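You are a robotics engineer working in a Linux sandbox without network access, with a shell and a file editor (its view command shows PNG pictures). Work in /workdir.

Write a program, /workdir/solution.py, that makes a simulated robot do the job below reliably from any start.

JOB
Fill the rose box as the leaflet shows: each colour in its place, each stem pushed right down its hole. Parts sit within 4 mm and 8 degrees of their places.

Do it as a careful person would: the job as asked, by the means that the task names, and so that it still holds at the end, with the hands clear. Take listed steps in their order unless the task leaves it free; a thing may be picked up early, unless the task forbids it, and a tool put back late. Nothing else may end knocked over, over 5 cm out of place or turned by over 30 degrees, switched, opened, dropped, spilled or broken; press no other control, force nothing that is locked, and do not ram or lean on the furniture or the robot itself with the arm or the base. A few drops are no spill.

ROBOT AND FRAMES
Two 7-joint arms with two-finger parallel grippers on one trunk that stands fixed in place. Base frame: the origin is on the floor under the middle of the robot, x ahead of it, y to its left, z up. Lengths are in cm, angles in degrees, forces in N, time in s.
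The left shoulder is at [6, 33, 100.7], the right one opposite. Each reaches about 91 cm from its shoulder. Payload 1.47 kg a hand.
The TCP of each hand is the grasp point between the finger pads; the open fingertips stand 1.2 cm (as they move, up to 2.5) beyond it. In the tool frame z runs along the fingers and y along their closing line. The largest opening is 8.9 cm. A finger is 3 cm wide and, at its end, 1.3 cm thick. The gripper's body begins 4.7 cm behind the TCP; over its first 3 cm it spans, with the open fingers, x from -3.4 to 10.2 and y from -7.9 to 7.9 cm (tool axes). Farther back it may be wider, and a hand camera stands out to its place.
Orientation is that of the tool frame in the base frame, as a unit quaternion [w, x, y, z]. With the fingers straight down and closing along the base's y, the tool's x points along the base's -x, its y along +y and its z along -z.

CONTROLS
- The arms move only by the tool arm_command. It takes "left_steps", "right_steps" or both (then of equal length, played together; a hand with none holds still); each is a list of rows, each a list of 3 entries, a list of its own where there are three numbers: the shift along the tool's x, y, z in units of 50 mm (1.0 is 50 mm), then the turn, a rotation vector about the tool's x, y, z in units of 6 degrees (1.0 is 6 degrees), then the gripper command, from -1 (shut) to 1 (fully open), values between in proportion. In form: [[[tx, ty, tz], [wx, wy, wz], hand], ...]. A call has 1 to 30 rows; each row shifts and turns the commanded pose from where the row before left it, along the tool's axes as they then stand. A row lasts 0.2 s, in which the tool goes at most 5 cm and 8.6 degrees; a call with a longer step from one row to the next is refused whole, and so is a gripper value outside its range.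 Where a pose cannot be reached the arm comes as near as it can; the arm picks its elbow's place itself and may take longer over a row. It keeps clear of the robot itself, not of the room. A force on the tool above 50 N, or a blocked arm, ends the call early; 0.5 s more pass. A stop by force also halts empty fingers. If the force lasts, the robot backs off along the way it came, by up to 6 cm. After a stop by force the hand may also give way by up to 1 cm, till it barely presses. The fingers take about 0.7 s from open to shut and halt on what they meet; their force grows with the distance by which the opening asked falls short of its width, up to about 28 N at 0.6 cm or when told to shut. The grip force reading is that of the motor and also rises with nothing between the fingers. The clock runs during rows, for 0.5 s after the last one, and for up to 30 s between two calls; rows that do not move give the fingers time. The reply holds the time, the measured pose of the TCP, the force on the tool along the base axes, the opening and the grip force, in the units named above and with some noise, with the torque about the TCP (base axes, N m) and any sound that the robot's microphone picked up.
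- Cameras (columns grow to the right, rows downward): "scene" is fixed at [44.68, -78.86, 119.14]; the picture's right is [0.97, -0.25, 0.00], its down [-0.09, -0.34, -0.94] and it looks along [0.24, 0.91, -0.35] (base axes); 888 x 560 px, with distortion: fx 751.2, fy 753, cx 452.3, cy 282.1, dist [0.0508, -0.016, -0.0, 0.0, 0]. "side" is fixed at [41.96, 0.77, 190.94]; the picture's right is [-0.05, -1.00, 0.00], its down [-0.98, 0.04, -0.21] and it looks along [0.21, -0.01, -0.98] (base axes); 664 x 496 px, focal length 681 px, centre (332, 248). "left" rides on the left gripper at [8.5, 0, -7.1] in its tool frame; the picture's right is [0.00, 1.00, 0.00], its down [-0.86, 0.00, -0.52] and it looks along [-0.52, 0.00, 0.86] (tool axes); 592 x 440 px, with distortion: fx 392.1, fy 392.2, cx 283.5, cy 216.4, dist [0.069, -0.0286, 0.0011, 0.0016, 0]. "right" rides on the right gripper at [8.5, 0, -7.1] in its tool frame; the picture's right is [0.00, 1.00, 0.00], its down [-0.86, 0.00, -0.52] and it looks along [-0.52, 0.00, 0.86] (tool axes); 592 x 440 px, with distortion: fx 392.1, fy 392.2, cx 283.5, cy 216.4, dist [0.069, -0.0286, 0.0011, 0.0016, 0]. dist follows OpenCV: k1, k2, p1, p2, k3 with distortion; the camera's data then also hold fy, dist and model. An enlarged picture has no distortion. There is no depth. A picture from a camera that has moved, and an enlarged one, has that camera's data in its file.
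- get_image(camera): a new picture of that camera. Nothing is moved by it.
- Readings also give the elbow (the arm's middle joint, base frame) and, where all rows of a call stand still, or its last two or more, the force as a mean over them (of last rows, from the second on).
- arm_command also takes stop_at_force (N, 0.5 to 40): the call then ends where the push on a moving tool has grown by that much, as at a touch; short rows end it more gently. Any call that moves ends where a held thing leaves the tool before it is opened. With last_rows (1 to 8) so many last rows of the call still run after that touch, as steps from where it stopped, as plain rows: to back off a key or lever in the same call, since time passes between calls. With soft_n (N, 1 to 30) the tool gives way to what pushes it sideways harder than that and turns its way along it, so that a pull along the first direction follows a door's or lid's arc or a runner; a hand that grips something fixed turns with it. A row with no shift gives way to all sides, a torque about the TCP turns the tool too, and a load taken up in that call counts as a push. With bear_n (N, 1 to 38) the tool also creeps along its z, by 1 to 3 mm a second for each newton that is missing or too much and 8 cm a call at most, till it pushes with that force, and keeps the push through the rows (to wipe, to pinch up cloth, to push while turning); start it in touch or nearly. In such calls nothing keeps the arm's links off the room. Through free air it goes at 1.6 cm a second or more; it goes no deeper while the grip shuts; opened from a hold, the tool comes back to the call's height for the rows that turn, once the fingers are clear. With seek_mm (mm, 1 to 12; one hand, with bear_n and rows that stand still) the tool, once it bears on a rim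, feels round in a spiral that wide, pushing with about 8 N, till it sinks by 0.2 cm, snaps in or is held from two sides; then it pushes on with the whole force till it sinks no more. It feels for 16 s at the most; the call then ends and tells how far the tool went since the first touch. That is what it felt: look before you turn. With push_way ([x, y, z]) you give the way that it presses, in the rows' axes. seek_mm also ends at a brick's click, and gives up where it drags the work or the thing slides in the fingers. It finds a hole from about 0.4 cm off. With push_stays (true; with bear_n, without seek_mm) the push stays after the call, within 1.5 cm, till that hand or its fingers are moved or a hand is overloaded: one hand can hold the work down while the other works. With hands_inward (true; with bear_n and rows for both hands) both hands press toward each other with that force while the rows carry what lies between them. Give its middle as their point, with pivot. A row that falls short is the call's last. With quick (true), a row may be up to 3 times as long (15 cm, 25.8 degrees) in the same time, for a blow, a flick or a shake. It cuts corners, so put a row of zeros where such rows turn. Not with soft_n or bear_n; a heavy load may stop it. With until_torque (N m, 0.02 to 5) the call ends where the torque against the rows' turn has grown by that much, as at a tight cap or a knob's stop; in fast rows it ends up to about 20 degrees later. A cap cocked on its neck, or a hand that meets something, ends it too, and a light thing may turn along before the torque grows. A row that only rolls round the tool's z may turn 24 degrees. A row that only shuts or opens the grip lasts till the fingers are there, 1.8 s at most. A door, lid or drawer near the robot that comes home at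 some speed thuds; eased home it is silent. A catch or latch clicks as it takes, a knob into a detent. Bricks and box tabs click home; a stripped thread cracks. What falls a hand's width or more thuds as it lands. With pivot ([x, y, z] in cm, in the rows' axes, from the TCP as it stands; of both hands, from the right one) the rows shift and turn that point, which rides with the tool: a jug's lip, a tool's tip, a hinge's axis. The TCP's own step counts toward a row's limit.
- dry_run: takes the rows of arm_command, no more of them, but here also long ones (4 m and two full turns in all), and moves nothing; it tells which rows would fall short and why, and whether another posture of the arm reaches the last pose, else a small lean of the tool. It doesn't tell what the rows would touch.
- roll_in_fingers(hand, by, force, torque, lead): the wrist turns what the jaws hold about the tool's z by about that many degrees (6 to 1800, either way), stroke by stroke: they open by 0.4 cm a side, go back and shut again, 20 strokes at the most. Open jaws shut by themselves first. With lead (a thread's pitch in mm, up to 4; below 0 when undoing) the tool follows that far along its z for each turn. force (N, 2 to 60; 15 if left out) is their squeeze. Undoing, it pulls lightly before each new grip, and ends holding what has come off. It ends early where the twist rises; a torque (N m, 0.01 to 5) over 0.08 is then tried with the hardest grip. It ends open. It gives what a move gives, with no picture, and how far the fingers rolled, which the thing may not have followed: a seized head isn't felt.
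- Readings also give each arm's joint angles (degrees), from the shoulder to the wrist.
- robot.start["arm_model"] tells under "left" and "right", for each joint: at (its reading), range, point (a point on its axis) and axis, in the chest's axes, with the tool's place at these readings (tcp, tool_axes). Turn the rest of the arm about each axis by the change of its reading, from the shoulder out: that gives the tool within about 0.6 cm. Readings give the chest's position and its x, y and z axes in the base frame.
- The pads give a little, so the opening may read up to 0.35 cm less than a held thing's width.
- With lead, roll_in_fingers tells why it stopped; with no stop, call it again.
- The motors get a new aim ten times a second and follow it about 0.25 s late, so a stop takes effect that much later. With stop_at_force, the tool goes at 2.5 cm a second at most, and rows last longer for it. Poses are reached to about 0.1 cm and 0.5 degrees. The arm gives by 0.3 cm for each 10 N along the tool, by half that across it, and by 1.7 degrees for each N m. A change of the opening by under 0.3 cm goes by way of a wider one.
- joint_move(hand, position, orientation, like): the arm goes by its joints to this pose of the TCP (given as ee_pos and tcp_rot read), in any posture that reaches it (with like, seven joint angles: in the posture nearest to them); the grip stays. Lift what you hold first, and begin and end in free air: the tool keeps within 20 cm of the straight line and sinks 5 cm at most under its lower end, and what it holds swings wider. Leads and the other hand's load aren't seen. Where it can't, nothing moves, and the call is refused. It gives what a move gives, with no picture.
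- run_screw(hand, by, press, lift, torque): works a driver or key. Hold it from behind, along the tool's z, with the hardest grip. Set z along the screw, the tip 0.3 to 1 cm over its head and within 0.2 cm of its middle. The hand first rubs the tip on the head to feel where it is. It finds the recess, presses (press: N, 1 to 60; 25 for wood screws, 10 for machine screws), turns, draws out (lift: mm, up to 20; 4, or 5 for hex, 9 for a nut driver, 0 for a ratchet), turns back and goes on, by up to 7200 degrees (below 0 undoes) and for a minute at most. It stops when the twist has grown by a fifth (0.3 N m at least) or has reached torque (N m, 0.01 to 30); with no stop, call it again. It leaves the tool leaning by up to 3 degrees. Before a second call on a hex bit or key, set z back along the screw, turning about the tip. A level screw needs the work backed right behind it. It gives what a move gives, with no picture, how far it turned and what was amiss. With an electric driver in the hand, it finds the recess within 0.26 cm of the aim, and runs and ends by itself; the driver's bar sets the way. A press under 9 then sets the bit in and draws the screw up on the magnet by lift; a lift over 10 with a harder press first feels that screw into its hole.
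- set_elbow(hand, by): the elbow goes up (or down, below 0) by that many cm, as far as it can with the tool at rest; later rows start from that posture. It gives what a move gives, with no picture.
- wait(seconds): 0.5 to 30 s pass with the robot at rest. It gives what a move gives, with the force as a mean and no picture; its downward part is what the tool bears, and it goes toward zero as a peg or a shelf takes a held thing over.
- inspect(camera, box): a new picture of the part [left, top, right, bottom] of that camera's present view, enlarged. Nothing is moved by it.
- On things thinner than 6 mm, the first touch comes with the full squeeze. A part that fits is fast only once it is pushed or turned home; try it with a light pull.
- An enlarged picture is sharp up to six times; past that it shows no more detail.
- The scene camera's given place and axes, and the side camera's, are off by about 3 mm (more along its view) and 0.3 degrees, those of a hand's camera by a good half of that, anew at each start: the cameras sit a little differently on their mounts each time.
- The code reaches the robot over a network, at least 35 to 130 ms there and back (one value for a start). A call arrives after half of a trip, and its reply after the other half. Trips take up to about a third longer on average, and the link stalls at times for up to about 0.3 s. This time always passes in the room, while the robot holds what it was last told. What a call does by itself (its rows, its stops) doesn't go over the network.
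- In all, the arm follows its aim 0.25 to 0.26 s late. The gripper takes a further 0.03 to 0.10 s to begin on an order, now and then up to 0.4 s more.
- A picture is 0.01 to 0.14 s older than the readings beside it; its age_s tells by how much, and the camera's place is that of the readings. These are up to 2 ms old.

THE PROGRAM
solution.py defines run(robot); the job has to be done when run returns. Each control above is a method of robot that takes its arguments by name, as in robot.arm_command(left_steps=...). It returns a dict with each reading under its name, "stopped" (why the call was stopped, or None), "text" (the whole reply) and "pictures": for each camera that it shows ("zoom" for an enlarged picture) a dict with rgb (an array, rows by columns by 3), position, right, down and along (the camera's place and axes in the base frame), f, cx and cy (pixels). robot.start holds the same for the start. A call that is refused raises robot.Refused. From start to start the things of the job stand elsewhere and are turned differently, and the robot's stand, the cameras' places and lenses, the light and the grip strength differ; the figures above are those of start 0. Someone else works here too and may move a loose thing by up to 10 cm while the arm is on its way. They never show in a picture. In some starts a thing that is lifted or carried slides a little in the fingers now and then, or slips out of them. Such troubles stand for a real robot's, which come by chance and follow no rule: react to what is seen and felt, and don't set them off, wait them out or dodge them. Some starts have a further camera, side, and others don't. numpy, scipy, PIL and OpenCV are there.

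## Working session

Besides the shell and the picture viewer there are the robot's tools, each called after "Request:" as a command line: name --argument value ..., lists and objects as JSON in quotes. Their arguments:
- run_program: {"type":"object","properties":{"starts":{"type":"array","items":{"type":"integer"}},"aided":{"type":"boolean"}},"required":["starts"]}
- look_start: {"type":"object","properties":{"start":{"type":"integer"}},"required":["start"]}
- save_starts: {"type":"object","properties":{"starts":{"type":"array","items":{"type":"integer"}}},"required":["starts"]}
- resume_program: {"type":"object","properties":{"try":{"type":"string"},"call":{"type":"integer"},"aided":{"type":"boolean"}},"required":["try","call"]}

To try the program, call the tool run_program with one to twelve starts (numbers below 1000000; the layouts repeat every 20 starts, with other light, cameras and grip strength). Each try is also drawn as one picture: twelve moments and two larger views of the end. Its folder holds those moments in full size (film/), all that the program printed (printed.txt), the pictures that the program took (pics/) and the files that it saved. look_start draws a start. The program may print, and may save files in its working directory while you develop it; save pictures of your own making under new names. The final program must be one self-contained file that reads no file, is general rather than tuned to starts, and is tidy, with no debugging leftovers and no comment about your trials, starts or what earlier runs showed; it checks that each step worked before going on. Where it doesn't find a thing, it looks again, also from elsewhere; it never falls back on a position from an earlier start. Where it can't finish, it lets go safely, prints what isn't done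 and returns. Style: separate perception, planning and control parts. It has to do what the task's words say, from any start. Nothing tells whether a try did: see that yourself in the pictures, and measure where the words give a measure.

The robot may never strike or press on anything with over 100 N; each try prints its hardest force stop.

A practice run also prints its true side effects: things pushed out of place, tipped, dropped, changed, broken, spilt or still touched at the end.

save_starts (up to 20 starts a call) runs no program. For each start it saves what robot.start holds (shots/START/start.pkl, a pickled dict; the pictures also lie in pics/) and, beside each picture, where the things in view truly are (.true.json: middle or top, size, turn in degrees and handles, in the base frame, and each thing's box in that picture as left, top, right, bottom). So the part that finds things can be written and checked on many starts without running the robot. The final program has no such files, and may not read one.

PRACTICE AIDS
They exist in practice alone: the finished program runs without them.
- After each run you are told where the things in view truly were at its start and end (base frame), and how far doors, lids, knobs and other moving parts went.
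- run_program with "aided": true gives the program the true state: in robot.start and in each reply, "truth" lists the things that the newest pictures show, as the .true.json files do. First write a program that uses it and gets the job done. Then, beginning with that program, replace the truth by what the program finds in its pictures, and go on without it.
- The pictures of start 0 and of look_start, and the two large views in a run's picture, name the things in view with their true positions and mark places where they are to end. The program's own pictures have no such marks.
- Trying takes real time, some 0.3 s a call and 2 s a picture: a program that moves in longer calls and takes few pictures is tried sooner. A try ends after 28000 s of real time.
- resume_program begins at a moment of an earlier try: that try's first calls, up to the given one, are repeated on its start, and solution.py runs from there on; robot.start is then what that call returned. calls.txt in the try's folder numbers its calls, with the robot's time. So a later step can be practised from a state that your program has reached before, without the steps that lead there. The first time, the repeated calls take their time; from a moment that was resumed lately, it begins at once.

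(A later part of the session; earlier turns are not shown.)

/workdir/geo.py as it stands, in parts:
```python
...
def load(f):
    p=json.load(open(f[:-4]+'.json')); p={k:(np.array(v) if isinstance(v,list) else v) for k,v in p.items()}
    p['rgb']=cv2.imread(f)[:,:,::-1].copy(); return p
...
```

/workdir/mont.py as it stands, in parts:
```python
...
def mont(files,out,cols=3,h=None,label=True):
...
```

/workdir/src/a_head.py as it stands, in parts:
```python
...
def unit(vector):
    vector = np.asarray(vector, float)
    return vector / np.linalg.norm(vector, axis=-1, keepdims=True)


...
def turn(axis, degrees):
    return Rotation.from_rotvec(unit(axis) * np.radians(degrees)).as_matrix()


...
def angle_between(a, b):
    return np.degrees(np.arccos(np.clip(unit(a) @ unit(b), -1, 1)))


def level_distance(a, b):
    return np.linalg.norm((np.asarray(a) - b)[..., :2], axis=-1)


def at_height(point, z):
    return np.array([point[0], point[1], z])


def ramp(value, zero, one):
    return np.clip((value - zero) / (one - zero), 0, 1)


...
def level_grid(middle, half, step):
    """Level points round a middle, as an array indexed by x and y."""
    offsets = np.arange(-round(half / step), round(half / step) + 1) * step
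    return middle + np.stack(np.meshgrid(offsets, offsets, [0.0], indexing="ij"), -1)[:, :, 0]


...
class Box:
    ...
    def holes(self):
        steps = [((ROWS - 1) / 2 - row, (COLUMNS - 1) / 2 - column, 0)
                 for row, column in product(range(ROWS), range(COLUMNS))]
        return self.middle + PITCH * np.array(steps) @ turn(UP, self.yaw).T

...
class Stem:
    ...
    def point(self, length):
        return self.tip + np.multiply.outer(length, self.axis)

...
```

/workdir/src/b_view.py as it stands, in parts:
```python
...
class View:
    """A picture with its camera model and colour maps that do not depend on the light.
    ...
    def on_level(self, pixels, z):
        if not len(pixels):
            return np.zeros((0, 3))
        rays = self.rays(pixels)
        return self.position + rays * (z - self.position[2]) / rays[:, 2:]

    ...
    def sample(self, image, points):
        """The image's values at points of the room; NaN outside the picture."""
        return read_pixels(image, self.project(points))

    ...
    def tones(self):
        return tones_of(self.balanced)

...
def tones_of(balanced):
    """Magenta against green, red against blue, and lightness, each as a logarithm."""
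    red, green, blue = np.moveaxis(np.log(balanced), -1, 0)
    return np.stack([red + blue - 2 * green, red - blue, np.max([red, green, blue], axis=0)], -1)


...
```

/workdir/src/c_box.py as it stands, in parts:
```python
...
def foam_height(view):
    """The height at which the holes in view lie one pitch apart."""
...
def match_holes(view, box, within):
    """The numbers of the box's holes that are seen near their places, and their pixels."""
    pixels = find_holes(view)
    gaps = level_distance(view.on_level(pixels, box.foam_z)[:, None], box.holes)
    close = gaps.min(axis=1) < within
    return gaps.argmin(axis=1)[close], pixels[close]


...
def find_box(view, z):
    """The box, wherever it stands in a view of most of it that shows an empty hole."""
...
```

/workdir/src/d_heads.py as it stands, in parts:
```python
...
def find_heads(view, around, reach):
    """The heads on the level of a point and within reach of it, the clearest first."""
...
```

View /workdir/pics/m.png

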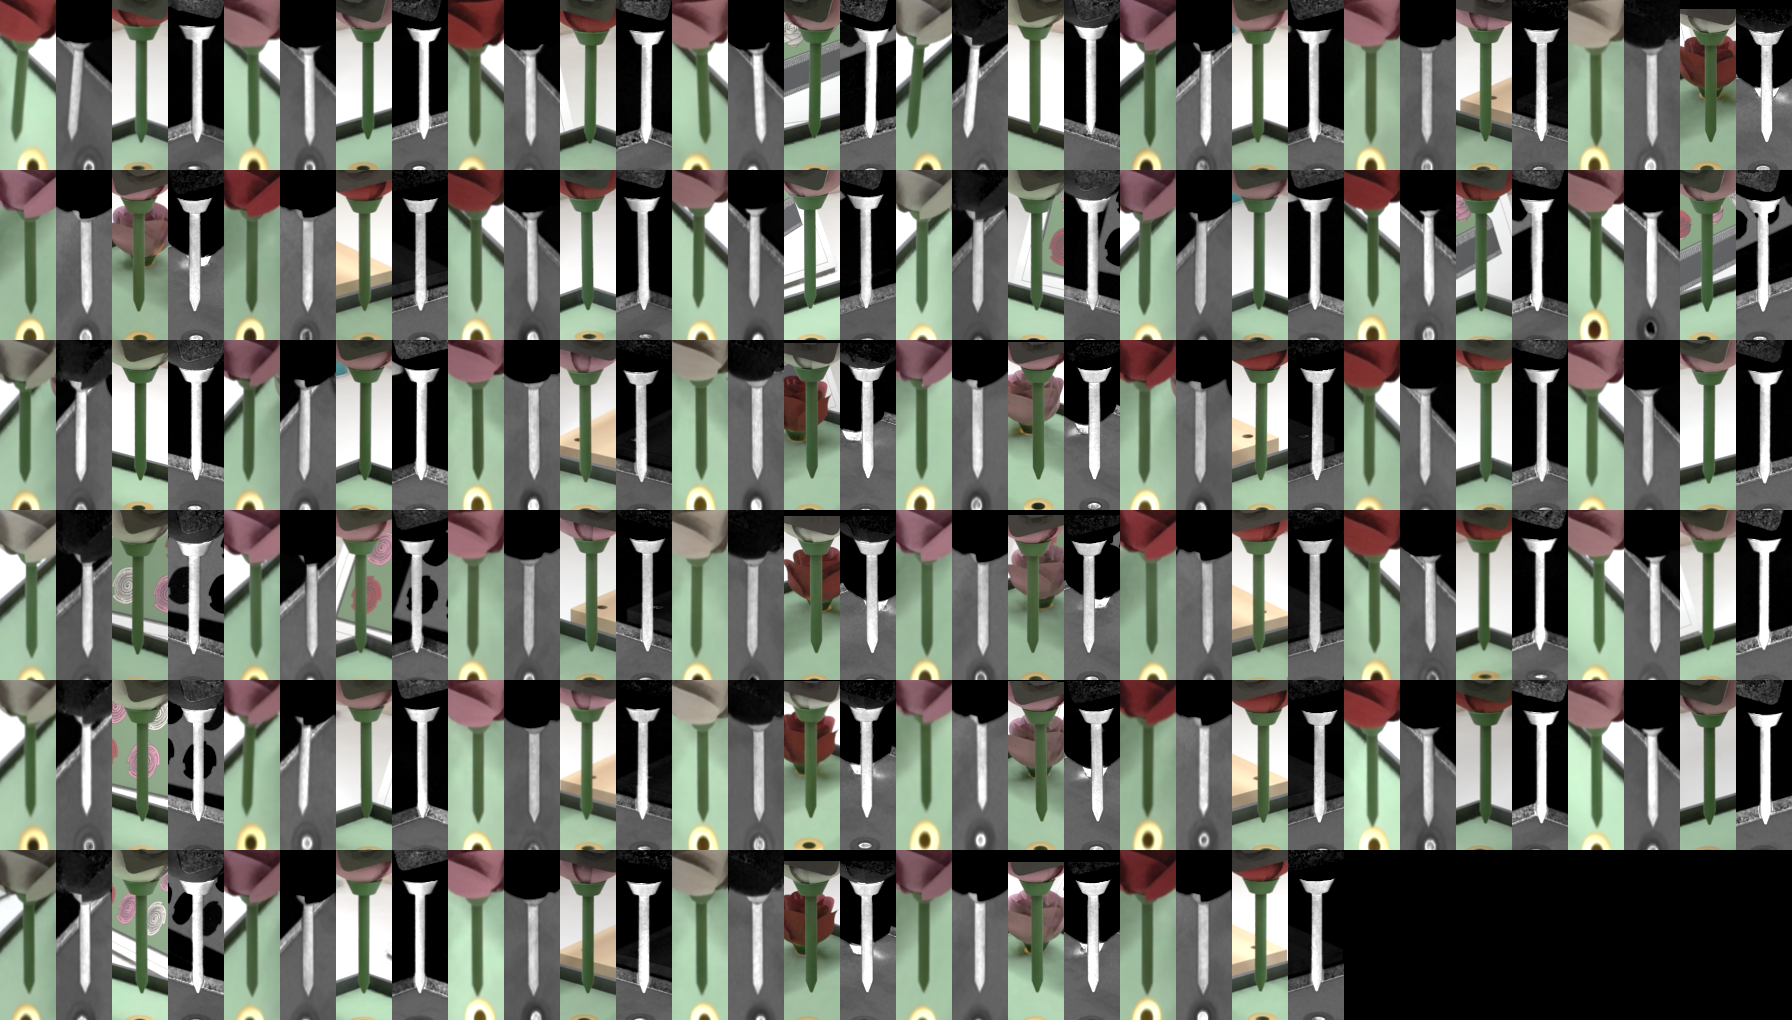

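```bash
cd /workdir && cat > src/f_stem.py <<'EOF'


# --------------------------------------------------------------------------------------------
# Perception: a stem in the hand
# --------------------------------------------------------------------------------------------

def trace_stem(view, guess, step=0.05):
    """The stem near a guess as it appears in one view, at the guess's distance; or None."""
    side = unit(np.cross(guess.axis, guess.point(STEM_LENGTH / 2) - view.position))
    lengths, offsets = np.arange(-3, STEM_LENGTH + 2, step), np.arange(-3, 3, step)
    magenta = np.ascontiguousarray(view.tones[..., 0])
    run = round(0.65 * STEM_LENGTH / step)
    beside = round(1.8 * STEM_RADIUS / step)

    def strip(slope):
        across = offsets + slope * (lengths[:, None] - STEM_LENGTH / 2)
        points = guess.point(lengths)[:, None] + across[..., None] * side
        green = np.nan_to_num(ramp(view.sample(magenta, points), -0.4, -1.2))
        level = cv2.blur(green, (5, 3))
        ridge = level - np.maximum(np.roll(level, beside, 1), np.roll(level, -beside, 1))
        return points, green, np.clip(ridge, 0, 0.5)

    def strength(slope):
        return cv2.blur(strip(slope)[2], (1, run), borderType=cv2.BORDER_CONSTANT)

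    slope = max(np.arange(-0.6, 0.61, 0.04), key=lambda slope: strength(slope).max())
    points, green, ridge = strip(slope)
    strengths = strength(slope)[:, beside:-beside]
    if strengths.max() < 0.22:
        return None
    row, column = np.add(np.unravel_index(strengths.argmax(), strengths.shape), (0, beside))
    on_stem = ridge[:, column - 1:column + 2].max(axis=1) - 0.13
    first = row - np.cumsum(on_stem[row::-1]).argmax()
    last = row + np.cumsum(on_stem[row:]).argmax()
    rows = np.arange(first + round(0.5 / step), last)
    rows = rows[on_stem[rows] > 0]
    edges = np.gradient(green, axis=1)[rows, column - beside:column + beside + 1]
    rising, falling = (np.maximum(sign * edges, 1e-6) ** 2 for sign in (1, -1))
    places = np.arange(-beside, beside + 1) * step
    middles = (rising @ places / rising.sum(axis=1) + falling @ places / falling.sum(axis=1)) / 2
    line = least_squares(lambda line: np.polyval(line, rows - row) - middles, [0, 0],
                         loss="cauchy", f_scale=0.02, x_scale=[0.01, 1]).x
    tip, top = (points[end, column] + np.polyval(line, end - row) * side for end in (first, last))
    return Stem(tip - 0.15 * unit(top - tip), unit(top - tip))


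def measure_stem(near_view, side_view, guess):
    """The stem where the planes in which two cameras see it meet; None if either misses it."""
    traces = [trace_stem(view, guess) for view in (near_view, side_view)]
    if not all(traces):
        return None
    normals = [unit(np.cross(trace.axis, trace.tip - view.position))
               for trace, view in zip(traces, (near_view, side_view))]
    axis = unit(np.cross(*normals))
    sight = traces[0].tip - near_view.position
    distance = (side_view.position - near_view.position) @ normals[1] / (sight @ normals[1])
    return Stem(near_view.position + distance * sight, axis * np.sign(axis @ guess.axis))
EOF
cat > t7.py <<'EOF'
import sys,time; from data import *; from mont import mont
exec(''.join(open(f'src/{n}.py').read() for n in ['a_head','b_view','c_box','d_heads','f_stem']))
np.set_printoptions(precision=2,suppress=True,linewidth=170)
CAL=pickle.load(open('cal.pkl','rb'))
E=[];T=[]
for d in list(CAL):
    mid,yaw,m,W=CAL[d]; box=Box(mid,yaw)
    for k in range(8):
        es=get(d,f'near{k}|zoom{k}')
        if len(es)<2: continue
        h=es[0]['hand']; st=Stem(es[0]['tcp'][h][0]-9.2*UP,UP)
        vs=[View(load(e['file']),m[e['hand']],W[e['hand']]) for e in es]
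        t0=time.time(); s=measure_stem(*vs,st); T.append(time.time()-t0)
        t=min([t for t in es[0]['truth'] if t['name'].endswith('rose')],key=lambda t:np.linalg.norm(t['centre']-st.point(4.5)))
        if s is None: print('none',d,k); continue
        hs=[]
        for v in vs:
            n,px=match_holes(v,box,1.); hs.append((v.on_level(px[n==k],box.foam_z)[0]-box.holes[k])[:2] if k in n else [np.nan]*2)
        e=np.r_[s.point(4.5)-t['centre'],angle_between(s.axis,UP)-t['tilt'],s.tip-st.tip,hs[0],hs[1]]; E.append(e)
        if t['tilt']>1 or np.abs(e[:3]).max()>.3 or abs(e[3])>1.5: print(d,k,t['tilt'],e)
E=np.array(E); print(np.nanmean(E,0)); print(np.nanstd(E,0)); print(np.nanmax(np.abs(E),0),np.mean(T))
EOF
python3 t7.py
```

```text
runs/006_start0 2 2 [-0.1  -0.07 -0.41  0.5   0.11 -0.36 -0.24 -0.04 -0.09 -0.01 -0.1 ]
runs/006_start0 3 1 [-0.09 -0.06 -0.39  0.17 -0.08 -0.15 -0.36 -0.07 -0.03 -0.04 -0.03]
runs/006_start0 5 2 [-0.07 -0.04 -0.15 -0.54  0.04 -0.28 -0.21 -0.02 -0.02  0.01  0.03]
runs/006_start0 6 0 [-0.06 -0.08 -2.24  0.62 -0.19 -0.07 -2.26 -0.07 -0.03 -0.02 -0.04]
runs/007_start1 0 5 [-0.15  0.1  -0.1  -0.79 -0.48 -0.42 -0.   -0.02  0.01 -0.01 -0.02]
runs/007_start11 2 0 [-0.01 -0.05 -2.1   0.56 -0.03 -0.12 -2.09  0.   -0.02  0.04 -0.07]
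runs/007_start11 7 1 [ 0.01  0.01 -2.05 -0.24  0.03 -0.09 -2.13  0.02 -0.02  0.1  -0.09]
runs/007_start12 7 1 [-0.1  -0.16 -1.5  -0.19 -0.06 -0.28 -1.58  0.04 -0.08  0.07 -0.08]
runs/007_start2 1 2 [-0.16  0.02 -0.27  1.18  0.15  0.22 -0.18 -0.02 -0.05  0.02 -0.01]
runs/007_start2 2 5 [-0.08 -0.02 -0.26  0.15  0.48 -0.46 -0.02  0.03 -0.03  0.05 -0.05]
runs/007_start2 6 1 [-0.06  0.02 -1.73 -0.12 -0.18  0.04 -1.65  0.06 -0.03  0.06 -0.04]
runs/007_start3 0 0 [-0.01  0.1  -1.98  0.47  0.04  0.07 -2.01 -0.03  0.08  0.01  0.02]
runs/007_start3 1 0 [ 0.04  0.05 -2.2   0.31  0.04  0.08 -2.25 -0.02  0.06  0.03  0.04]
runs/007_start3 2 1 [ 0.    0.05 -1.59  0.04  0.04  0.05 -1.64 -0.03  0.04 -0.05  0.02]
runs/007_start3 5 0 [ 0.05  0.08 -1.94  0.04  0.    0.13 -1.96  0.03  0.03  0.01  0.  ]
runs/007_start6 0 1 [ 0.09 -0.16 -1.93 -0.5   0.04 -0.09 -1.9   0.13  0.07  0.06  0.02]
runs/007_start6 1 1 [ 0.07 -0.15 -2.52  0.06  0.24 -0.14 -2.54  0.05  0.   -0.03 -0.04]
runs/007_start6 2 0 [ 0.03 -0.13 -1.56  0.82  0.07 -0.23 -1.56  0.06  0.03  0.1   0.03]
runs/007_start6 4 0 [ 0.1  -0.09 -2.13  0.38  0.22 -0.17 -2.13  0.18  0.06  0.12  0.04]
runs/007_start6 5 0 [ 0.04 -0.1  -2.11  0.3   0.12 -0.1  -2.15  0.16  0.05  0.08  0.02]
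runs/007_start8 0 1 [ 0.02 -0.05 -1.9   0.21  0.02  0.04 -1.97  0.02  0.01  0.09  0.04]
runs/007_start8 1 1 [ 0.06 -0.11 -2.35 -0.62 -0.02 -0.12 -2.27  0.01  0.    0.09  0.03]
runs/007_start8 2 0 [ 0.05 -0.11 -2.4   0.35  0.12 -0.09 -2.49  0.01  0.01 -0.01  0.04]
runs/007_start8 3 1 [ 0.09 -0.07 -2.27  0.21  0.13 -0.24 -2.27  0.04 -0.05 -0.   -0.  ]
runs/007_start9 1 1 [-0.05 -0.11 -1.74 -0.2   0.02 -0.15 -1.84  0.04 -0.02 -0.07 -0.05]
runs/007_start9 2 0 [ 0.06 -0.07 -2.41  0.41  0.   -0.03 -2.37  0.02 -0.02 -0.01  0.04]
runs/007_start9 4 1 [ 0.05 -0.05 -1.54 -0.48 -0.1  -0.02 -1.52  0.13  0.    0.06 -0.06]
runs/007_start9 5 1 [-0.03 -0.03 -1.77 -0.25  0.11 -0.02 -1.79  0.08 -0.02  0.02 -0.07]
runs/007_start9 6 1 [-0.   -0.09 -1.49 -0.36  0.1  -0.15 -1.39  0.03 -0.05  0.03  0.02]
runs/007_start9 7 1 [ 0.03 -0.12 -1.51 -0.52 -0.   -0.25 -1.56  0.03 -0.03  0.03  0.03]
runs/008_start1 0 1 [-0.03  0.1  -2.17 -0.67 -0.    0.04 -2.2   0.08  0.19  0.1   0.16]
runs/008_start1 1 4 [-0.07  0.09  0.04 -0.77 -0.36 -0.26  0.13  0.   -0.    0.06  0.02]
runs/008_start1 2 0 [-0.08  0.18 -1.92  0.16 -0.08  0.11 -1.88  0.    0.14 -0.01  0.17]
runs/008_start1 3 0 [-0.03  0.15 -0.96  0.27  0.02  0.22 -1.05   nan   nan  0.11  0.19]
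runs/008_start1 4 1 [ 0.02  0.16 -2.12  0.18  0.09  0.16 -2.01  0.04  0.14  0.08  0.09]
runs/008_start1 5 0 [-0.08  0.12 -2.    0.48 -0.13  0.1  -1.95  0.1   0.13  0.15  0.12]
runs/008_start1 7 0 [-0.04  0.13 -1.56  0.26 -0.02  0.09 -1.57  0.12  0.14  0.11  0.18]
runs/008_start10 2 0 [ 0.11 -0.07 -2.21  0.25  0.15 -0.11 -2.24  0.06  0.02  0.04 -0.01]
runs/008_start10 3 1 [ 0.04 -0.06 -2.14 -0.09  0.17 -0.15 -2.16  0.1   0.04  0.03  0.02]
runs/008_start13 0 0 [-0.11  0.01 -1.84  0.86 -0.03  0.03 -1.79 -0.04  0.    0.09  0.14]
runs/008_start13 4 0 [-0.03  0.   -1.92  0.2  -0.1   0.   -1.94 -0.02  0.01  0.08  0.14]
runs/008_start14 2 1 [-0.04 -0.18 -2.02  0.29  0.07 -0.27 -1.93 -0.    0.02  0.02  0.03]
runs/008_start14 3 0 [-0.02 -0.13 -2.12  0.4  -0.09 -0.12 -2.17  0.04  0.03  0.05  0.03]
runs/008_start15 1 1 [-0.25 -0.02 -2.15 -0.75 -0.19 -0.12 -2.22 -0.11  0.02 -0.06 -0.01]
runs/008_start15 2 0 [-0.27 -0.06 -2.09  0.18 -0.23 -0.01 -2.18 -0.07 -0.04 -0.12 -0.04]
runs/008_start15 3 0 [-0.25  0.01 -2.13  0.89 -0.24  0.05 -2.19 -0.03 -0.03 -0.06 -0.05]
runs/008_start15 4 0 [-0.2  -0.04 -1.95  0.32 -0.23 -0.05 -1.9  -0.09 -0.07 -0.05 -0.07]
runs/008_start15 7 0 [-0.16 -0.02 -2.15  0.59 -0.17  0.11 -2.14 -0.04 -0.06 -0.05 -0.03]
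runs/008_start16 0 1 [-0.03 -0.09 -2.24  0.26  0.04 -0.11 -2.17 -0.   -0.01  0.05  0.06]
runs/008_start16 2 1 [-0.11 -0.04 -0.32 -0.43 -0.04 -0.05 -0.36 -0.03  0.01  0.05  0.  ]
runs/008_start16 3 1 [-0.09  0.01 -0.35  0.69  0.02  0.19 -0.41 -0.01  0.01  0.06  0.01]
runs/008_start16 7 0 [-0.08  0.02 -0.37  0.68 -0.11  0.05 -0.34  0.01  0.01  0.08  0.02]
runs/008_start17 0 0 [-0.03 -0.03 -2.21  0.74  0.02 -0.05 -2.23  0.02 -0.02 -0.   -0.05]
runs/008_start17 1 3 [-0.1  -0.06 -0.27  0.68  0.09  0.29 -0.09  0.    0.   -0.02 -0.04]
runs/008_start17 2 1 [-0.05 -0.13 -1.55 -0.54 -0.11 -0.19 -1.67 -0.01 -0.02 -0.04 -0.02]
runs/008_start17 3 1 [-0.06 -0.07 -1.7   0.13 -0.05 -0.22 -1.7  -0.01 -0.07 -0.02 -0.02]
runs/008_start17 6 1 [-0.1  -0.06 -1.67 -0.59 -0.09 -0.13 -1.71 -0.02 -0.06  0.02 -0.03]
runs/008_start18 2 0 [ 0.02  0.05 -2.    0.31 -0.02  0.15 -2.01  0.05  0.12  0.02  0.06]
runs/008_start18 3 2 [ 0.05  0.06 -0.05  0.63  0.28 -0.14  0.02  0.09  0.1   0.03  0.03]
runs/008_start18 4 0 [ 0.11  0.01 -0.34  0.23  0.12  0.01 -0.31  0.01  0.09  0.11  0.04]
runs/008_start19 0 2 [-0.03 -0.08 -0.13 -0.12 -0.24 -0.25 -0.02  0.01 -0.    0.06  0.1 ]
runs/008_start19 2 1 [-0.04 -0.02 -2.5  -0.29  0.03  0.07 -2.46 -0.03 -0.    0.16 -0.15]
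runs/008_start19 3 1 [-0.02  0.02 -2.52  0.05  0.03  0.09 -2.53 -0.02 -0.01  0.18 -0.18]
runs/008_start19 4 1 [ 0.05 -0.02 -1.42 -0.57  0.07 -0.11 -1.49  0.07  0.01  0.09  0.09]
runs/008_start19 5 2 [ 0.04 -0.09 -1.38 -0.36  0.23 -0.18 -1.4   0.05 -0.03  0.06  0.05]
runs/008_start19 6 1 [-0.02 -0.1  -0.31  0.02  0.12  0.08 -0.29 -0.01 -0.01  0.15 -0.12]
runs/008_start19 7 0 [ 0.02 -0.1  -0.36  0.61 -0.09  0.   -0.37 -0.01 -0.03  0.16 -0.17]
runs/008_start4 0 0 [-0.1  -0.01 -2.06  0.1  -0.11 -0.03 -2.01 -0.03  0.02  0.08  0.1 ]
runs/008_start4 2 0 [-0.07 -0.05 -2.23  0.49 -0.04  0.01 -2.22 -0.01 -0.03 -0.03 -0.04]
runs/008_start4 4 1 [-0.02 -0.09 -1.66 -0.3   0.04 -0.19 -1.7  -0.01 -0.01  0.09  0.05]
runs/008_start4 6 0 [-0.14 -0.02 -2.07  0.27 -0.1  -0.01 -2.13 -0.03 -0.03  0.   -0.03]
runs/008_start4 7 1 [-0.04 -0.02 -1.98 -0.37 -0.01 -0.06 -1.96 -0.03 -0.05  0.02 -0.04]
runs/008_start5 2 0 [-0.04 -0.   -2.42  0.5   0.03  0.09 -2.44 -0.02 -0.03  0.04 -0.06]
runs/008_start5 4 0 [ 0.02  0.02 -1.88  0.56  0.07  0.04 -1.98  0.01  0.04  0.1   0.08]
runs/008_start5 5 1 [-0.01  0.01 -2.17 -0.29  0.08  0.05 -2.19 -0.01  0.06  0.1   0.07]
runs/008_start5 6 0 [ 0.06 -0.   -0.31  0.35  0.05  0.02 -0.26  0.03  0.01  0.05 -0.04]
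runs/008_start7 0 0 [-0.1  -0.2  -1.87  0.58 -0.01 -0.18 -1.89  0.02 -0.01 -0.05 -0.02]
runs/008_start7 2 1 [-0.09 -0.17 -2.06  0.44 -0.04 -0.04 -2.11 -0.01 -0.06  0.02 -0.04]
runs/008_start7 5 0 [-0.05 -0.19 -1.6   0.25 -0.1  -0.14 -1.64  0.02 -0.03  0.01  0.03]
[-0.04 -0.04 -0.87  0.16 -0.   -0.05 -0.87  0.02 -0.    0.04  0.  ]
[0.07 0.09 0.9  0.45 0.12 0.13 0.91 0.05 0.05 0.05 0.07]
[0.27 0.22 2.52 1.18 0.48 0.46 2.54 0.18 0.19 0.18 0.2 ] 0.5150035891351821
```

```bash
cd /workdir && python3 - <<'EOF'
s=open('src/f_stem.py').read()
s=s.replace("""    on_stem = ridge[:, column - 1:column + 2].max(axis=1) - 0.13
""","""    on_stem = np.minimum(ridge[:, column] - 0.1, 4 * (green[:, column] - 0.5))
""").replace("tip - 0.15 * unit(top - tip)","tip")
open('src/f_stem.py','w').write(s)
EOF
python3 t7.py; ls runs/008_start4 runs/008_start4/film; head -c 1500 runs/008_start4/printed.txt; head -20 runs/008_start4/calls.txt
```

```text
runs/006_start0 2 2 [-0.11 -0.06 -0.21  0.5   0.1  -0.35 -0.03 -0.04 -0.09 -0.01 -0.1 ]
runs/006_start0 5 2 [-0.08 -0.04  0.22 -0.53  0.04 -0.27  0.16 -0.02 -0.02  0.01  0.03]
runs/007_start1 0 5 [-0.13  0.12  0.24 -0.81 -0.46 -0.4   0.34 -0.02  0.01 -0.01 -0.02]
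runs/007_start12 4 0 [ 0.02 -0.15  0.37  0.25 -0.04 -0.15  0.4   0.07 -0.07  0.04 -0.06]
runs/007_start12 6 1 [-0.08 -0.17  0.32 -0.28 -0.08 -0.29  0.25  0.03 -0.08  0.07 -0.09]
runs/007_start2 1 2 [-0.18  0.02  0.03  1.23  0.14  0.21  0.12 -0.02 -0.05  0.02 -0.01]
runs/007_start2 2 5 [-0.1  -0.    0.04  0.13  0.46 -0.44  0.28  0.03 -0.03  0.05 -0.05]
runs/007_start2 7 0 [-0.01  0.05  0.33  0.26  0.03 -0.01  0.38  0.07 -0.05  0.07 -0.03]
runs/007_start3 3 1 [-0.06  0.15  0.34 -0.18  0.02  0.18  0.26  0.01  0.03 -0.   -0.01]
runs/007_start8 1 1 [ 0.06 -0.12  0.34 -0.64 -0.   -0.13  0.42  0.01  0.    0.09  0.03]
runs/007_start9 0 0 [-0.   -0.12  0.34  0.93  0.05 -0.04  0.36  0.06 -0.   -0.05 -0.07]
runs/007_start9 1 1 [-0.07 -0.08  0.48 -0.26  0.   -0.12  0.38  0.04 -0.02 -0.07 -0.05]
runs/007_start9 6 1 [ 0.   -0.07  0.38 -0.39  0.1  -0.13  0.48  0.03 -0.05  0.03  0.02]
runs/008_start1 1 4 [-0.06  0.11  0.4  -0.78 -0.35 -0.24  0.49  0.   -0.    0.06  0.02]
runs/008_start1 3 0 [-0.04  0.16 -0.73  0.09  0.01  0.2  -0.82   nan   nan  0.11  0.19]
runs/008_start10 0 0 [ 0.07 -0.1   0.34  0.97  0.14 -0.08  0.29  0.05 -0.03  0.05  0.08]
runs/008_start10 1 0 [ 0.02 -0.11  0.37  0.36  0.01 -0.06  0.39  0.06 -0.06  0.05  0.05]
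runs/008_start10 3 1 [ 0.02 -0.02  0.34 -0.07  0.15 -0.12  0.33  0.1   0.04  0.03  0.02]
runs/008_start10 6 0 [ 0.07 -0.14  0.3   0.15  0.17 -0.03  0.32  0.09  0.01  0.09 -0.04]
runs/008_start14 1 0 [-0.06 -0.07  0.52  0.53  0.04 -0.11  0.51  0.04  0.   -0.07 -0.03]
runs/008_start14 4 0 [-0.01 -0.14  0.38  0.33  0.05 -0.14  0.42  0.11  0.03  0.03 -0.02]
runs/008_start14 5 0 [-0.03 -0.15  0.36  0.16  0.07 -0.22  0.37  0.1  -0.01  0.   -0.02]
runs/008_start15 6 0 [-0.21  0.02  0.38  0.23 -0.22 -0.03  0.34 -0.05 -0.05 -0.1  -0.02]
runs/008_start17 1 3 [-0.11 -0.08  0.05  0.77  0.09  0.27  0.23  0.    0.   -0.02 -0.04]
runs/008_start18 2 0 [ 0.02  0.04  0.44  0.25 -0.01  0.14  0.43  0.05  0.12  0.02  0.06]
runs/008_start18 3 2 [ 0.05  0.06  0.11  0.6   0.28 -0.14  0.17  0.09  0.1   0.03  0.03]
runs/008_start18 7 0 [0.07 0.07 0.5  0.22 0.13 0.08 0.36 0.1  0.08 0.04 0.05]
runs/008_start19 0 2 [-0.03 -0.08  0.22 -0.26 -0.23 -0.24  0.34  0.01 -0.    0.06  0.1 ]
runs/008_start19 5 2 [ 0.01 -0.07  0.22 -0.36  0.19 -0.15  0.2   0.05 -0.03  0.06  0.05]
runs/008_start5 0 0 [-0.   -0.05  0.49  0.84 -0.04  0.05  0.53 -0.03  0.02 -0.01  0.01]
runs/008_start7 4 0 [-0.03 -0.1   0.43  0.15 -0.09 -0.16  0.43  0.02 -0.02  0.02  0.02]
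runs/008_start7 5 0 [-0.04 -0.19  0.4   0.23 -0.1  -0.14  0.36  0.02 -0.03  0.01  0.03]
[-0.04 -0.04  0.15  0.18 -0.01 -0.05  0.15  0.02 -0.    0.04  0.  ]
[0.07 0.09 0.16 0.44 0.11 0.12 0.17 0.05 0.05 0.05 0.07]
[0.27 0.22 0.73 1.23 0.46 0.44 0.82 0.18 0.19 0.18 0.2 ] 0.4993837619129616
runs/008_start4:
calls.txt
film
film.png
log.pkl
log.txt
pics
printed.txt
solution.py

runs/008_start4/film:
00_0s.png
01_20s.png
02_37s.png
03_55s.png
04_72s.png
05_88s.png
06_100s.png
07_118s.png
08_139s.png
09_165s.png
10_195s.png
11_224s.png
1 2.1 s joint_move
2 8.2 s joint_move
3 9.9 s arm_command
4 9.9 s get_image
5 11.9 s arm_command
6 11.9 s get_image
7 14.7 s arm_command
8 14.7 s get_image
9 16.2 s arm_command
10 16.3 s get_image
11 18.1 s arm_command
12 19.8 s arm_command
13 19.9 s get_image
14 22.1 s arm_command
15 22.1 s get_image
16 24.1 s arm_command
17 24.1 s get_image
18 25.6 s arm_command
19 25.7 s get_image
20 27.4 s arm_command
```

```bash
cd /workdir && sed -i 's/return Stem(tip, unit(top - tip))/return Stem(tip - 0.15 * unit(top - tip), unit(top - tip))/' src/f_stem.py && cat > t8.py <<'EOF'
import sys,time; from data import *; from mont import mont
exec(''.join(open(f'src/{n}.py').read() for n in ['a_head','b_view','c_box']))
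np.set_printoptions(precision=2,suppress=True,linewidth=170)
CAL=pickle.load(open('cal.pkl','rb'))
A=[]
for d in list(CAL):
    mid,yaw,m,W=CAL[d]
    for h in SIDES:
        ws=np.array([View(load(e['file'])).white for e in get(d,'stand|cal|leaflet',h)])
        A.append(tones_of(ws/W[h]))
        v=View(load(get(d,'cal',h)[1]['file'])); z=foam_height(v); b=z and find_box(v,z)
        if not b or np.linalg.norm(b.middle-mid)>.8: print(d,h,z,b)
A=np.array(A); print(A.mean(0)); print(A.std(0)); print(np.abs(A).max(0))
EOF
python3 t8.py
```

```text
[[ 0.    0.    0.  ]
 [ 0.01 -0.01 -0.04]
 [-0.    0.   -0.03]
 [-0.   -0.01  0.02]]
[[0.   0.   0.  ]
 [0.03 0.05 0.12]
 [0.01 0.01 0.07]
 [0.01 0.01 0.06]]
[[0.   0.   0.  ]
 [0.16 0.26 0.47]
 [0.02 0.04 0.19]
 [0.02 0.04 0.16]]
```

```bash
cd /workdir && cat >> src/d_heads.py <<'EOF'


def petal_pattern(view, middle, yaw, half):
    """The petals' light and shade as seen from straight above, in axes turned by yaw."""
    offsets = level_grid(np.zeros(3), half, 0.04) @ turn(UP, yaw).T
    dome = 1.4 - 0.3 * np.minimum(np.sum(offsets ** 2, axis=-1, keepdims=True), HEAD_RADIUS ** 2)
    light = np.ascontiguousarray(view.tones[..., 2])
    shade = np.nan_to_num(view.sample(light, middle + offsets + dome * UP))
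    return cv2.GaussianBlur(shade, (0, 0), 1) - cv2.GaussianBlur(shade, (0, 0), 6)


def head_spin(earlier, later):
    """By how much a head has turned about its stem between two like (view, middle) sightings."""
    pattern = petal_pattern(*later, 0, 1.8)
    spins = np.arange(-60, 60.5, 1.0)
    matches = [cv2.matchTemplate(pattern, petal_pattern(*earlier, -spin, 1.3),
                                 cv2.TM_CCOEFF_NORMED).max() for spin in spins]
    return spins[np.argmax(matches)], max(matches)
EOF
cat > t9.py <<'EOF'
import sys,time; from data import *; from mont import mont
exec(''.join(open(f'src/{n}.py').read() for n in ['a_head','b_view','c_box','d_heads']))
np.set_printoptions(precision=2,suppress=True,linewidth=170)
CAL=pickle.load(open('cal.pkl','rb'))
E=[];ims=[];H={}
for d in list(CAL):
    mid,yaw,m,W=CAL[d]; box=Box(mid,yaw)
    for k in range(8):
        es=get(d,f'pre{k}|done{k}')
        if len(es)<2: continue
        S=[];Y=[]
        for e,p in zip(es,(at_height(es[0]['tcp'][es[0]['hand']][0],mid[2]-5.8+7.5),box.holes[k]+2.5*UP)):
            v=View(load(e['file']),m[e['hand']],W[e['hand']]); hs=find_heads(v,p,1.5)
            t=min([t for t in e['truth'] if t['name'].endswith('rose')],key=lambda t:level_distance(t['centre'],p))
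            if not hs: print('nohead',d,e['tag'],t); break
            S.append((v,hs[0].middle)); Y.append(t['yaw'])
        else:
            H.setdefault((e['hand'],t['name']),[]).append(np.r_[(hs[0].middle-p)[:2],hs[0].score,t['name'].startswith(hs[0].colour)])
            s,c=head_spin(*S); E.append([s-(Y[1]-Y[0]),c,Y[1]-Y[0]])
            if abs(E[-1][0])>2 or abs(E[-1][2])>3: print(d,k,t['name'],s,E[-1])
            if len(ims)<48: ims+= [np.repeat(np.clip(128+250*petal_pattern(*x,0,2.2),0,255).astype(np.uint8)[...,None],3,2) for x in S]
E=np.array(E); print(E.mean(0),E.std(0),E.min(0))
for k,v in sorted(H.items()): v=np.array(v); print(k,len(v),v.mean(0),v.std(0),v.min(0),v.max(0))
mont(ims,'pics/m.png',16)
EOF
python3 t9.py
```

```text
runs/006_start0 0 red rose -4.0 [np.float64(-4.0), np.float32(0.5695669), 0.0]
runs/006_start0 7 red rose 4.0 [np.float64(4.0), np.float32(0.4591144), 0.0]
runs/007_start11 2 white rose 3.0 [np.float64(3.0), np.float32(0.5267016), 0.0]
runs/007_start11 4 pink rose -3.0 [np.float64(-3.0), np.float32(0.7387852), 0.0]
runs/007_start11 7 red rose -35.0 [np.float64(-35.0), np.float32(0.32770994), 0.0]
runs/007_start12 2 white rose 3.0 [np.float64(3.0), np.float32(0.5529555), 0.0]
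runs/007_start2 0 red rose -3.0 [np.float64(-12.0), np.float32(0.49175602), 9.0]
runs/007_start2 1 pink rose 4.0 [np.float64(-3.0), np.float32(0.730622), 7.0]
runs/007_start2 2 white rose 3.0 [np.float64(-3.0), np.float32(0.5453748), 6.0]
runs/007_start2 4 pink rose -3.0 [np.float64(-3.0), np.float32(0.5374062), 0.0]
runs/007_start8 0 red rose -4.0 [np.float64(-4.0), np.float32(0.6695441), 0.0]
runs/007_start9 2 white rose 4.0 [np.float64(4.0), np.float32(0.4151064), 0.0]
runs/007_start9 7 red rose 1.0 [np.float64(3.0), np.float32(0.6240065), -2.0]
runs/008_start1 1 pink rose 0.0 [np.float64(-13.0), np.float32(0.59242743), 13.0]
runs/008_start1 2 white rose -2.0 [np.float64(5.0), np.float32(0.5032413), -7.0]
runs/008_start1 4 pink rose 1.0 [np.float64(-7.0), np.float32(0.66911215), 8.0]
runs/008_start10 6 pink rose 3.0 [np.float64(4.0), np.float32(0.63358724), -1.0]
runs/008_start14 4 pink rose -3.0 [np.float64(-3.0), np.float32(0.74600214), 0.0]
runs/008_start14 5 white rose -3.0 [np.float64(-3.0), np.float32(0.5712271), 0.0]
runs/008_start15 3 pink rose 3.0 [np.float64(3.0), np.float32(0.62432176), 0.0]
runs/008_start16 0 red rose -3.0 [np.float64(-3.0), np.float32(0.6439126), 0.0]
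runs/008_start16 5 white rose 8.0 [np.float64(8.0), np.float32(0.2603907), 0.0]
runs/008_start17 1 pink rose 0.0 [np.float64(3.0), np.float32(0.6877613), -3.0]
nohead runs/008_start17 done2 {'name': 'white rose', 'centre': [70.2, -3.5, 80.5], 'size': [4.5, 4.5, 9.0], 'yaw': -93.0, 'tilt': 0, 'foot_top_z': [76.0, 85.0]}
runs/008_start17 4 pink rose -3.0 [np.float64(-3.0), np.float32(0.54576105), 0.0]
runs/008_start17 6 pink rose 3.0 [np.float64(3.0), np.float32(0.5791826), 0.0]
nohead runs/008_start18 done2 {'name': 'white rose', 'centre': [72.8, -3.1, 80.5], 'size': [4.5, 4.5, 9.0], 'yaw': -112.0, 'tilt': 0, 'foot_top_z': [76.0, 85.0]}
runs/008_start18 5 white rose -3.0 [np.float64(-3.0), np.float32(0.471022), 0.0]
runs/008_start18 6 pink rose 1.0 [np.float64(7.0), np.float32(0.60081136), -6.0]
runs/008_start18 7 red rose -26.0 [np.float64(-26.0), np.float32(0.33664215), 0.0]
runs/008_start19 0 red rose -10.0 [np.float64(4.0), np.float32(0.59380484), -14.0]
runs/008_start19 1 pink rose -9.0 [np.float64(8.0), np.float32(0.46832627), -17.0]
runs/008_start19 4 pink rose -3.0 [np.float64(-6.0), np.float32(0.7352802), 3.0]
runs/008_start4 0 red rose -3.0 [np.float64(-3.0), np.float32(0.5644781), 0.0]
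runs/008_start4 4 pink rose -3.0 [np.float64(-3.0), np.float32(0.56097054), 0.0]
runs/008_start5 1 pink rose -4.0 [np.float64(-4.0), np.float32(0.62746626), 0.0]
nohead runs/008_start5 done2 {'name': 'white rose', 'centre': [70.5, -3.0, 80.5], 'size': [4.5, 4.5, 9.0], 'yaw': -90.0, 'tilt': 0, 'foot_top_z': [76.0, 85.0]}
runs/008_start7 2 white rose 3.0 [np.float64(-6.0), np.float32(0.7116135), 9.0]
runs/008_start7 7 red rose 4.0 [np.float64(-4.0), np.float32(0.6993193), 8.0]
[-0.65  0.61  0.12] [4.39 0.11 2.75] [-35.     0.26 -17.  ]
('left', 'pink rose') 40 [ 0.1  -0.02  0.94  1.  ] [0.08 0.07 0.03 0.  ] [-0.05 -0.14  0.87  1.  ] [0.29 0.14 0.99 1.  ]
('left', 'red rose') 20 [ 0.13 -0.06  0.99  1.  ] [0.07 0.06 0.01 0.  ] [ 0.02 -0.17  0.97  1.  ] [0.27 0.06 1.   1.  ]
('left', 'white rose') 19 [0.16 0.1  0.74 1.  ] [0.08 0.09 0.03 0.  ] [ 0.06 -0.09  0.68  1.  ] [0.37 0.22 0.8  1.  ]
('right', 'pink rose') 38 [ 0.06 -0.08  0.92  1.  ] [0.07 0.07 0.03 0.  ] [-0.11 -0.2   0.85  1.  ] [0.22 0.13 0.98 1.  ]
('right', 'red rose') 19 [ 0.   -0.08  0.97  1.  ] [0.06 0.06 0.01 0.  ] [-0.1  -0.19  0.95  1.  ] [0.1  0.04 1.   1.  ]
('right', 'white rose') 17 [ 0.24 -0.09  0.68  1.  ] [0.1  0.08 0.04 0.  ] [ 0.05 -0.2   0.63  1.  ] [0.43 0.13 0.76 1.  ]
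```

View /workdir/pics/m.png

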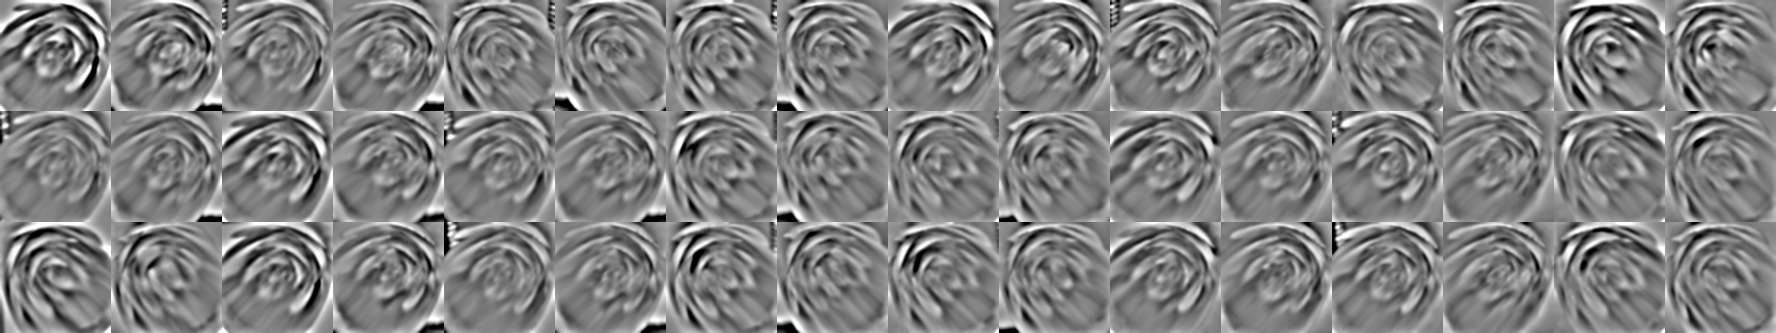

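```bash
cd /workdir && python3 - <<'EOF'
s=open('src/d_heads.py').read()
s=s[:s.index("\n\ndef petal_pattern")]
open('src/d_heads.py','w').write(s)
EOF
cat > src/g_spin.py <<'EOF'


def petal_pattern(view, stem, facing, spins, heights):
    """The light and shade on the side of a head, unrolled round its stem."""
    front = unit(facing - stem.axis * (facing @ stem.axis))
    outward = Rotation.from_rotvec(np.outer(np.radians(spins), stem.axis)).apply(front)
    radii = np.sqrt(HEAD_RADIUS ** 2 - 0.5 * heights ** 2) - 0.15
    points = stem.point(HEAD_MIDDLE + heights)[:, None] + radii[:, None, None] * outward
    shade = np.nan_to_num(view.sample(np.ascontiguousarray(view.tones[..., 2]), points))
    return np.tanh(8 * (cv2.GaussianBlur(shade, (0, 0), 1) - cv2.GaussianBlur(shade, (0, 0), 4)))


def head_spin(earlier, later):
    """How far a held head has turned about its stem between two (view, stem, facing)."""
    part = petal_pattern(*earlier, np.arange(-35, 36), np.arange(-1.0, 0.8, 0.04))
    whole = petal_pattern(*later, np.arange(-65, 66), np.arange(-1.8, 1.6, 0.04))
    _, match, _, (column, row) = cv2.minMaxLoc(cv2.matchTemplate(whole, part, cv2.TM_CCOEFF_NORMED))
    return column - 30, match, (row-20)*.04
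EOF
cat > t9.py <<'EOF'
import sys,time; from data import *; from mont import mont
exec(''.join(open(f'src/{n}.py').read() for n in ['a_head','b_view','c_box','d_heads','f_stem','g_spin']))
np.set_printoptions(precision=2,suppress=True,linewidth=170)
CAL=pickle.load(open('cal.pkl','rb'))
E=[];ims=[];H={}
ST=pickle.load(open('st.pkl','rb')) if os.path.exists('st.pkl') else {}
for d in list(CAL):
    mid,yaw,m,W=CAL[d]; box=Box(mid,yaw)
    for k in range(8):
        es=get(d,f'grip{k}|near{k}|zoom{k}')
        if len(es)<3: continue
        h=es[0]['hand']; vs=[View(load(e['file']),m[e['hand']],W[e['hand']]) for e in es]
        st=[Stem(e['tcp'][h][0]-9.2*UP,UP) for e in es[:2]]
        Y=[min([t for t in e['truth'] if t['name'].endswith('rose')],key=lambda t:np.linalg.norm(t['centre']-s.point(4.5))) for e,s in zip(es,st)]
        if (d,k) not in ST: s=measure_stem(vs[1],vs[2],st[1]); ST[d,k]=(s.tip,s.axis)
        s1=Stem(*ST[d,k])
        R=es[1]['tcp'][h][1]; f=R[:,0]
        s2=Stem(s1.tip-R[:,1]*((s1.point(7.5)-es[1]['tcp'][h][0])@R[:,1]),s1.axis)
        r=[head_spin((vs[0],st[0],f),(vs[1],x,f)) for x in (st[1],s1,s2)]
        dy=Y[1]['yaw']-Y[0]['yaw']
        E.append([x[0]-dy for x in r]+[x[1] for x in r]+[dy,r[2][2]])
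        if abs(E[-1][2])>2 or abs(dy)>3: print(d,k,Y[0]['name'],Y[1]['tilt'],np.array(E[-1]))
        if len(ims)<48: ims+= [np.repeat(np.clip(128+127*petal_pattern(*x,np.arange(-65,66),np.arange(-1.8,1.6,.04)),0,255).astype(np.uint8)[...,None],3,2) for x in ((vs[0],st[0],f),(vs[1],s2,f))]
E=np.array(E); print(E.mean(0),E.std(0),E.min(0),sep='\n'); pickle.dump(ST,open('st.pkl','wb'))
mont(ims,'pics/m.png',12)
EOF
python3 t9.py
```

```text
runs/007_start1 0 red rose 5 [ 0.   -1.    1.    0.73  0.77  0.79  4.   -0.04]
runs/007_start2 0 red rose 1 [-3.   -5.   -2.    0.8   0.7   0.79  9.    0.16]
runs/007_start2 1 pink rose 2 [-1.   -3.    0.    0.73  0.64  0.67  6.    0.2 ]
runs/007_start2 2 white rose 5 [1.   3.   3.   0.72 0.76 0.77 0.   0.08]
runs/007_start9 5 white rose 1 [-2.   -3.   -3.    0.68  0.58  0.58  0.   -0.24]
runs/008_start1 1 pink rose 4 [ 2.   -1.    0.    0.72  0.73  0.75 10.   -0.12]
runs/008_start1 4 pink rose 1 [-3.   -1.   -2.    0.84  0.84  0.83  8.    0.  ]
runs/008_start19 0 red rose 2 [  6.     2.     8.     0.63   0.67   0.54 -10.    -0.04]
runs/008_start7 2 white rose 1 [1.   0.   2.   0.85 0.69 0.7  9.   0.52]
runs/008_start7 7 red rose 1 [ 2.   -2.    2.    0.89  0.73  0.8   8.    0.28]
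[ 0.05 -1.14  0.11  0.74  0.69  0.72  0.28  0.02]
[1.01 3.11 1.17 0.11 0.13 0.12 1.84 0.2 ]
[ -3.    -9.    -3.     0.43   0.31   0.36 -10.    -0.44]
```

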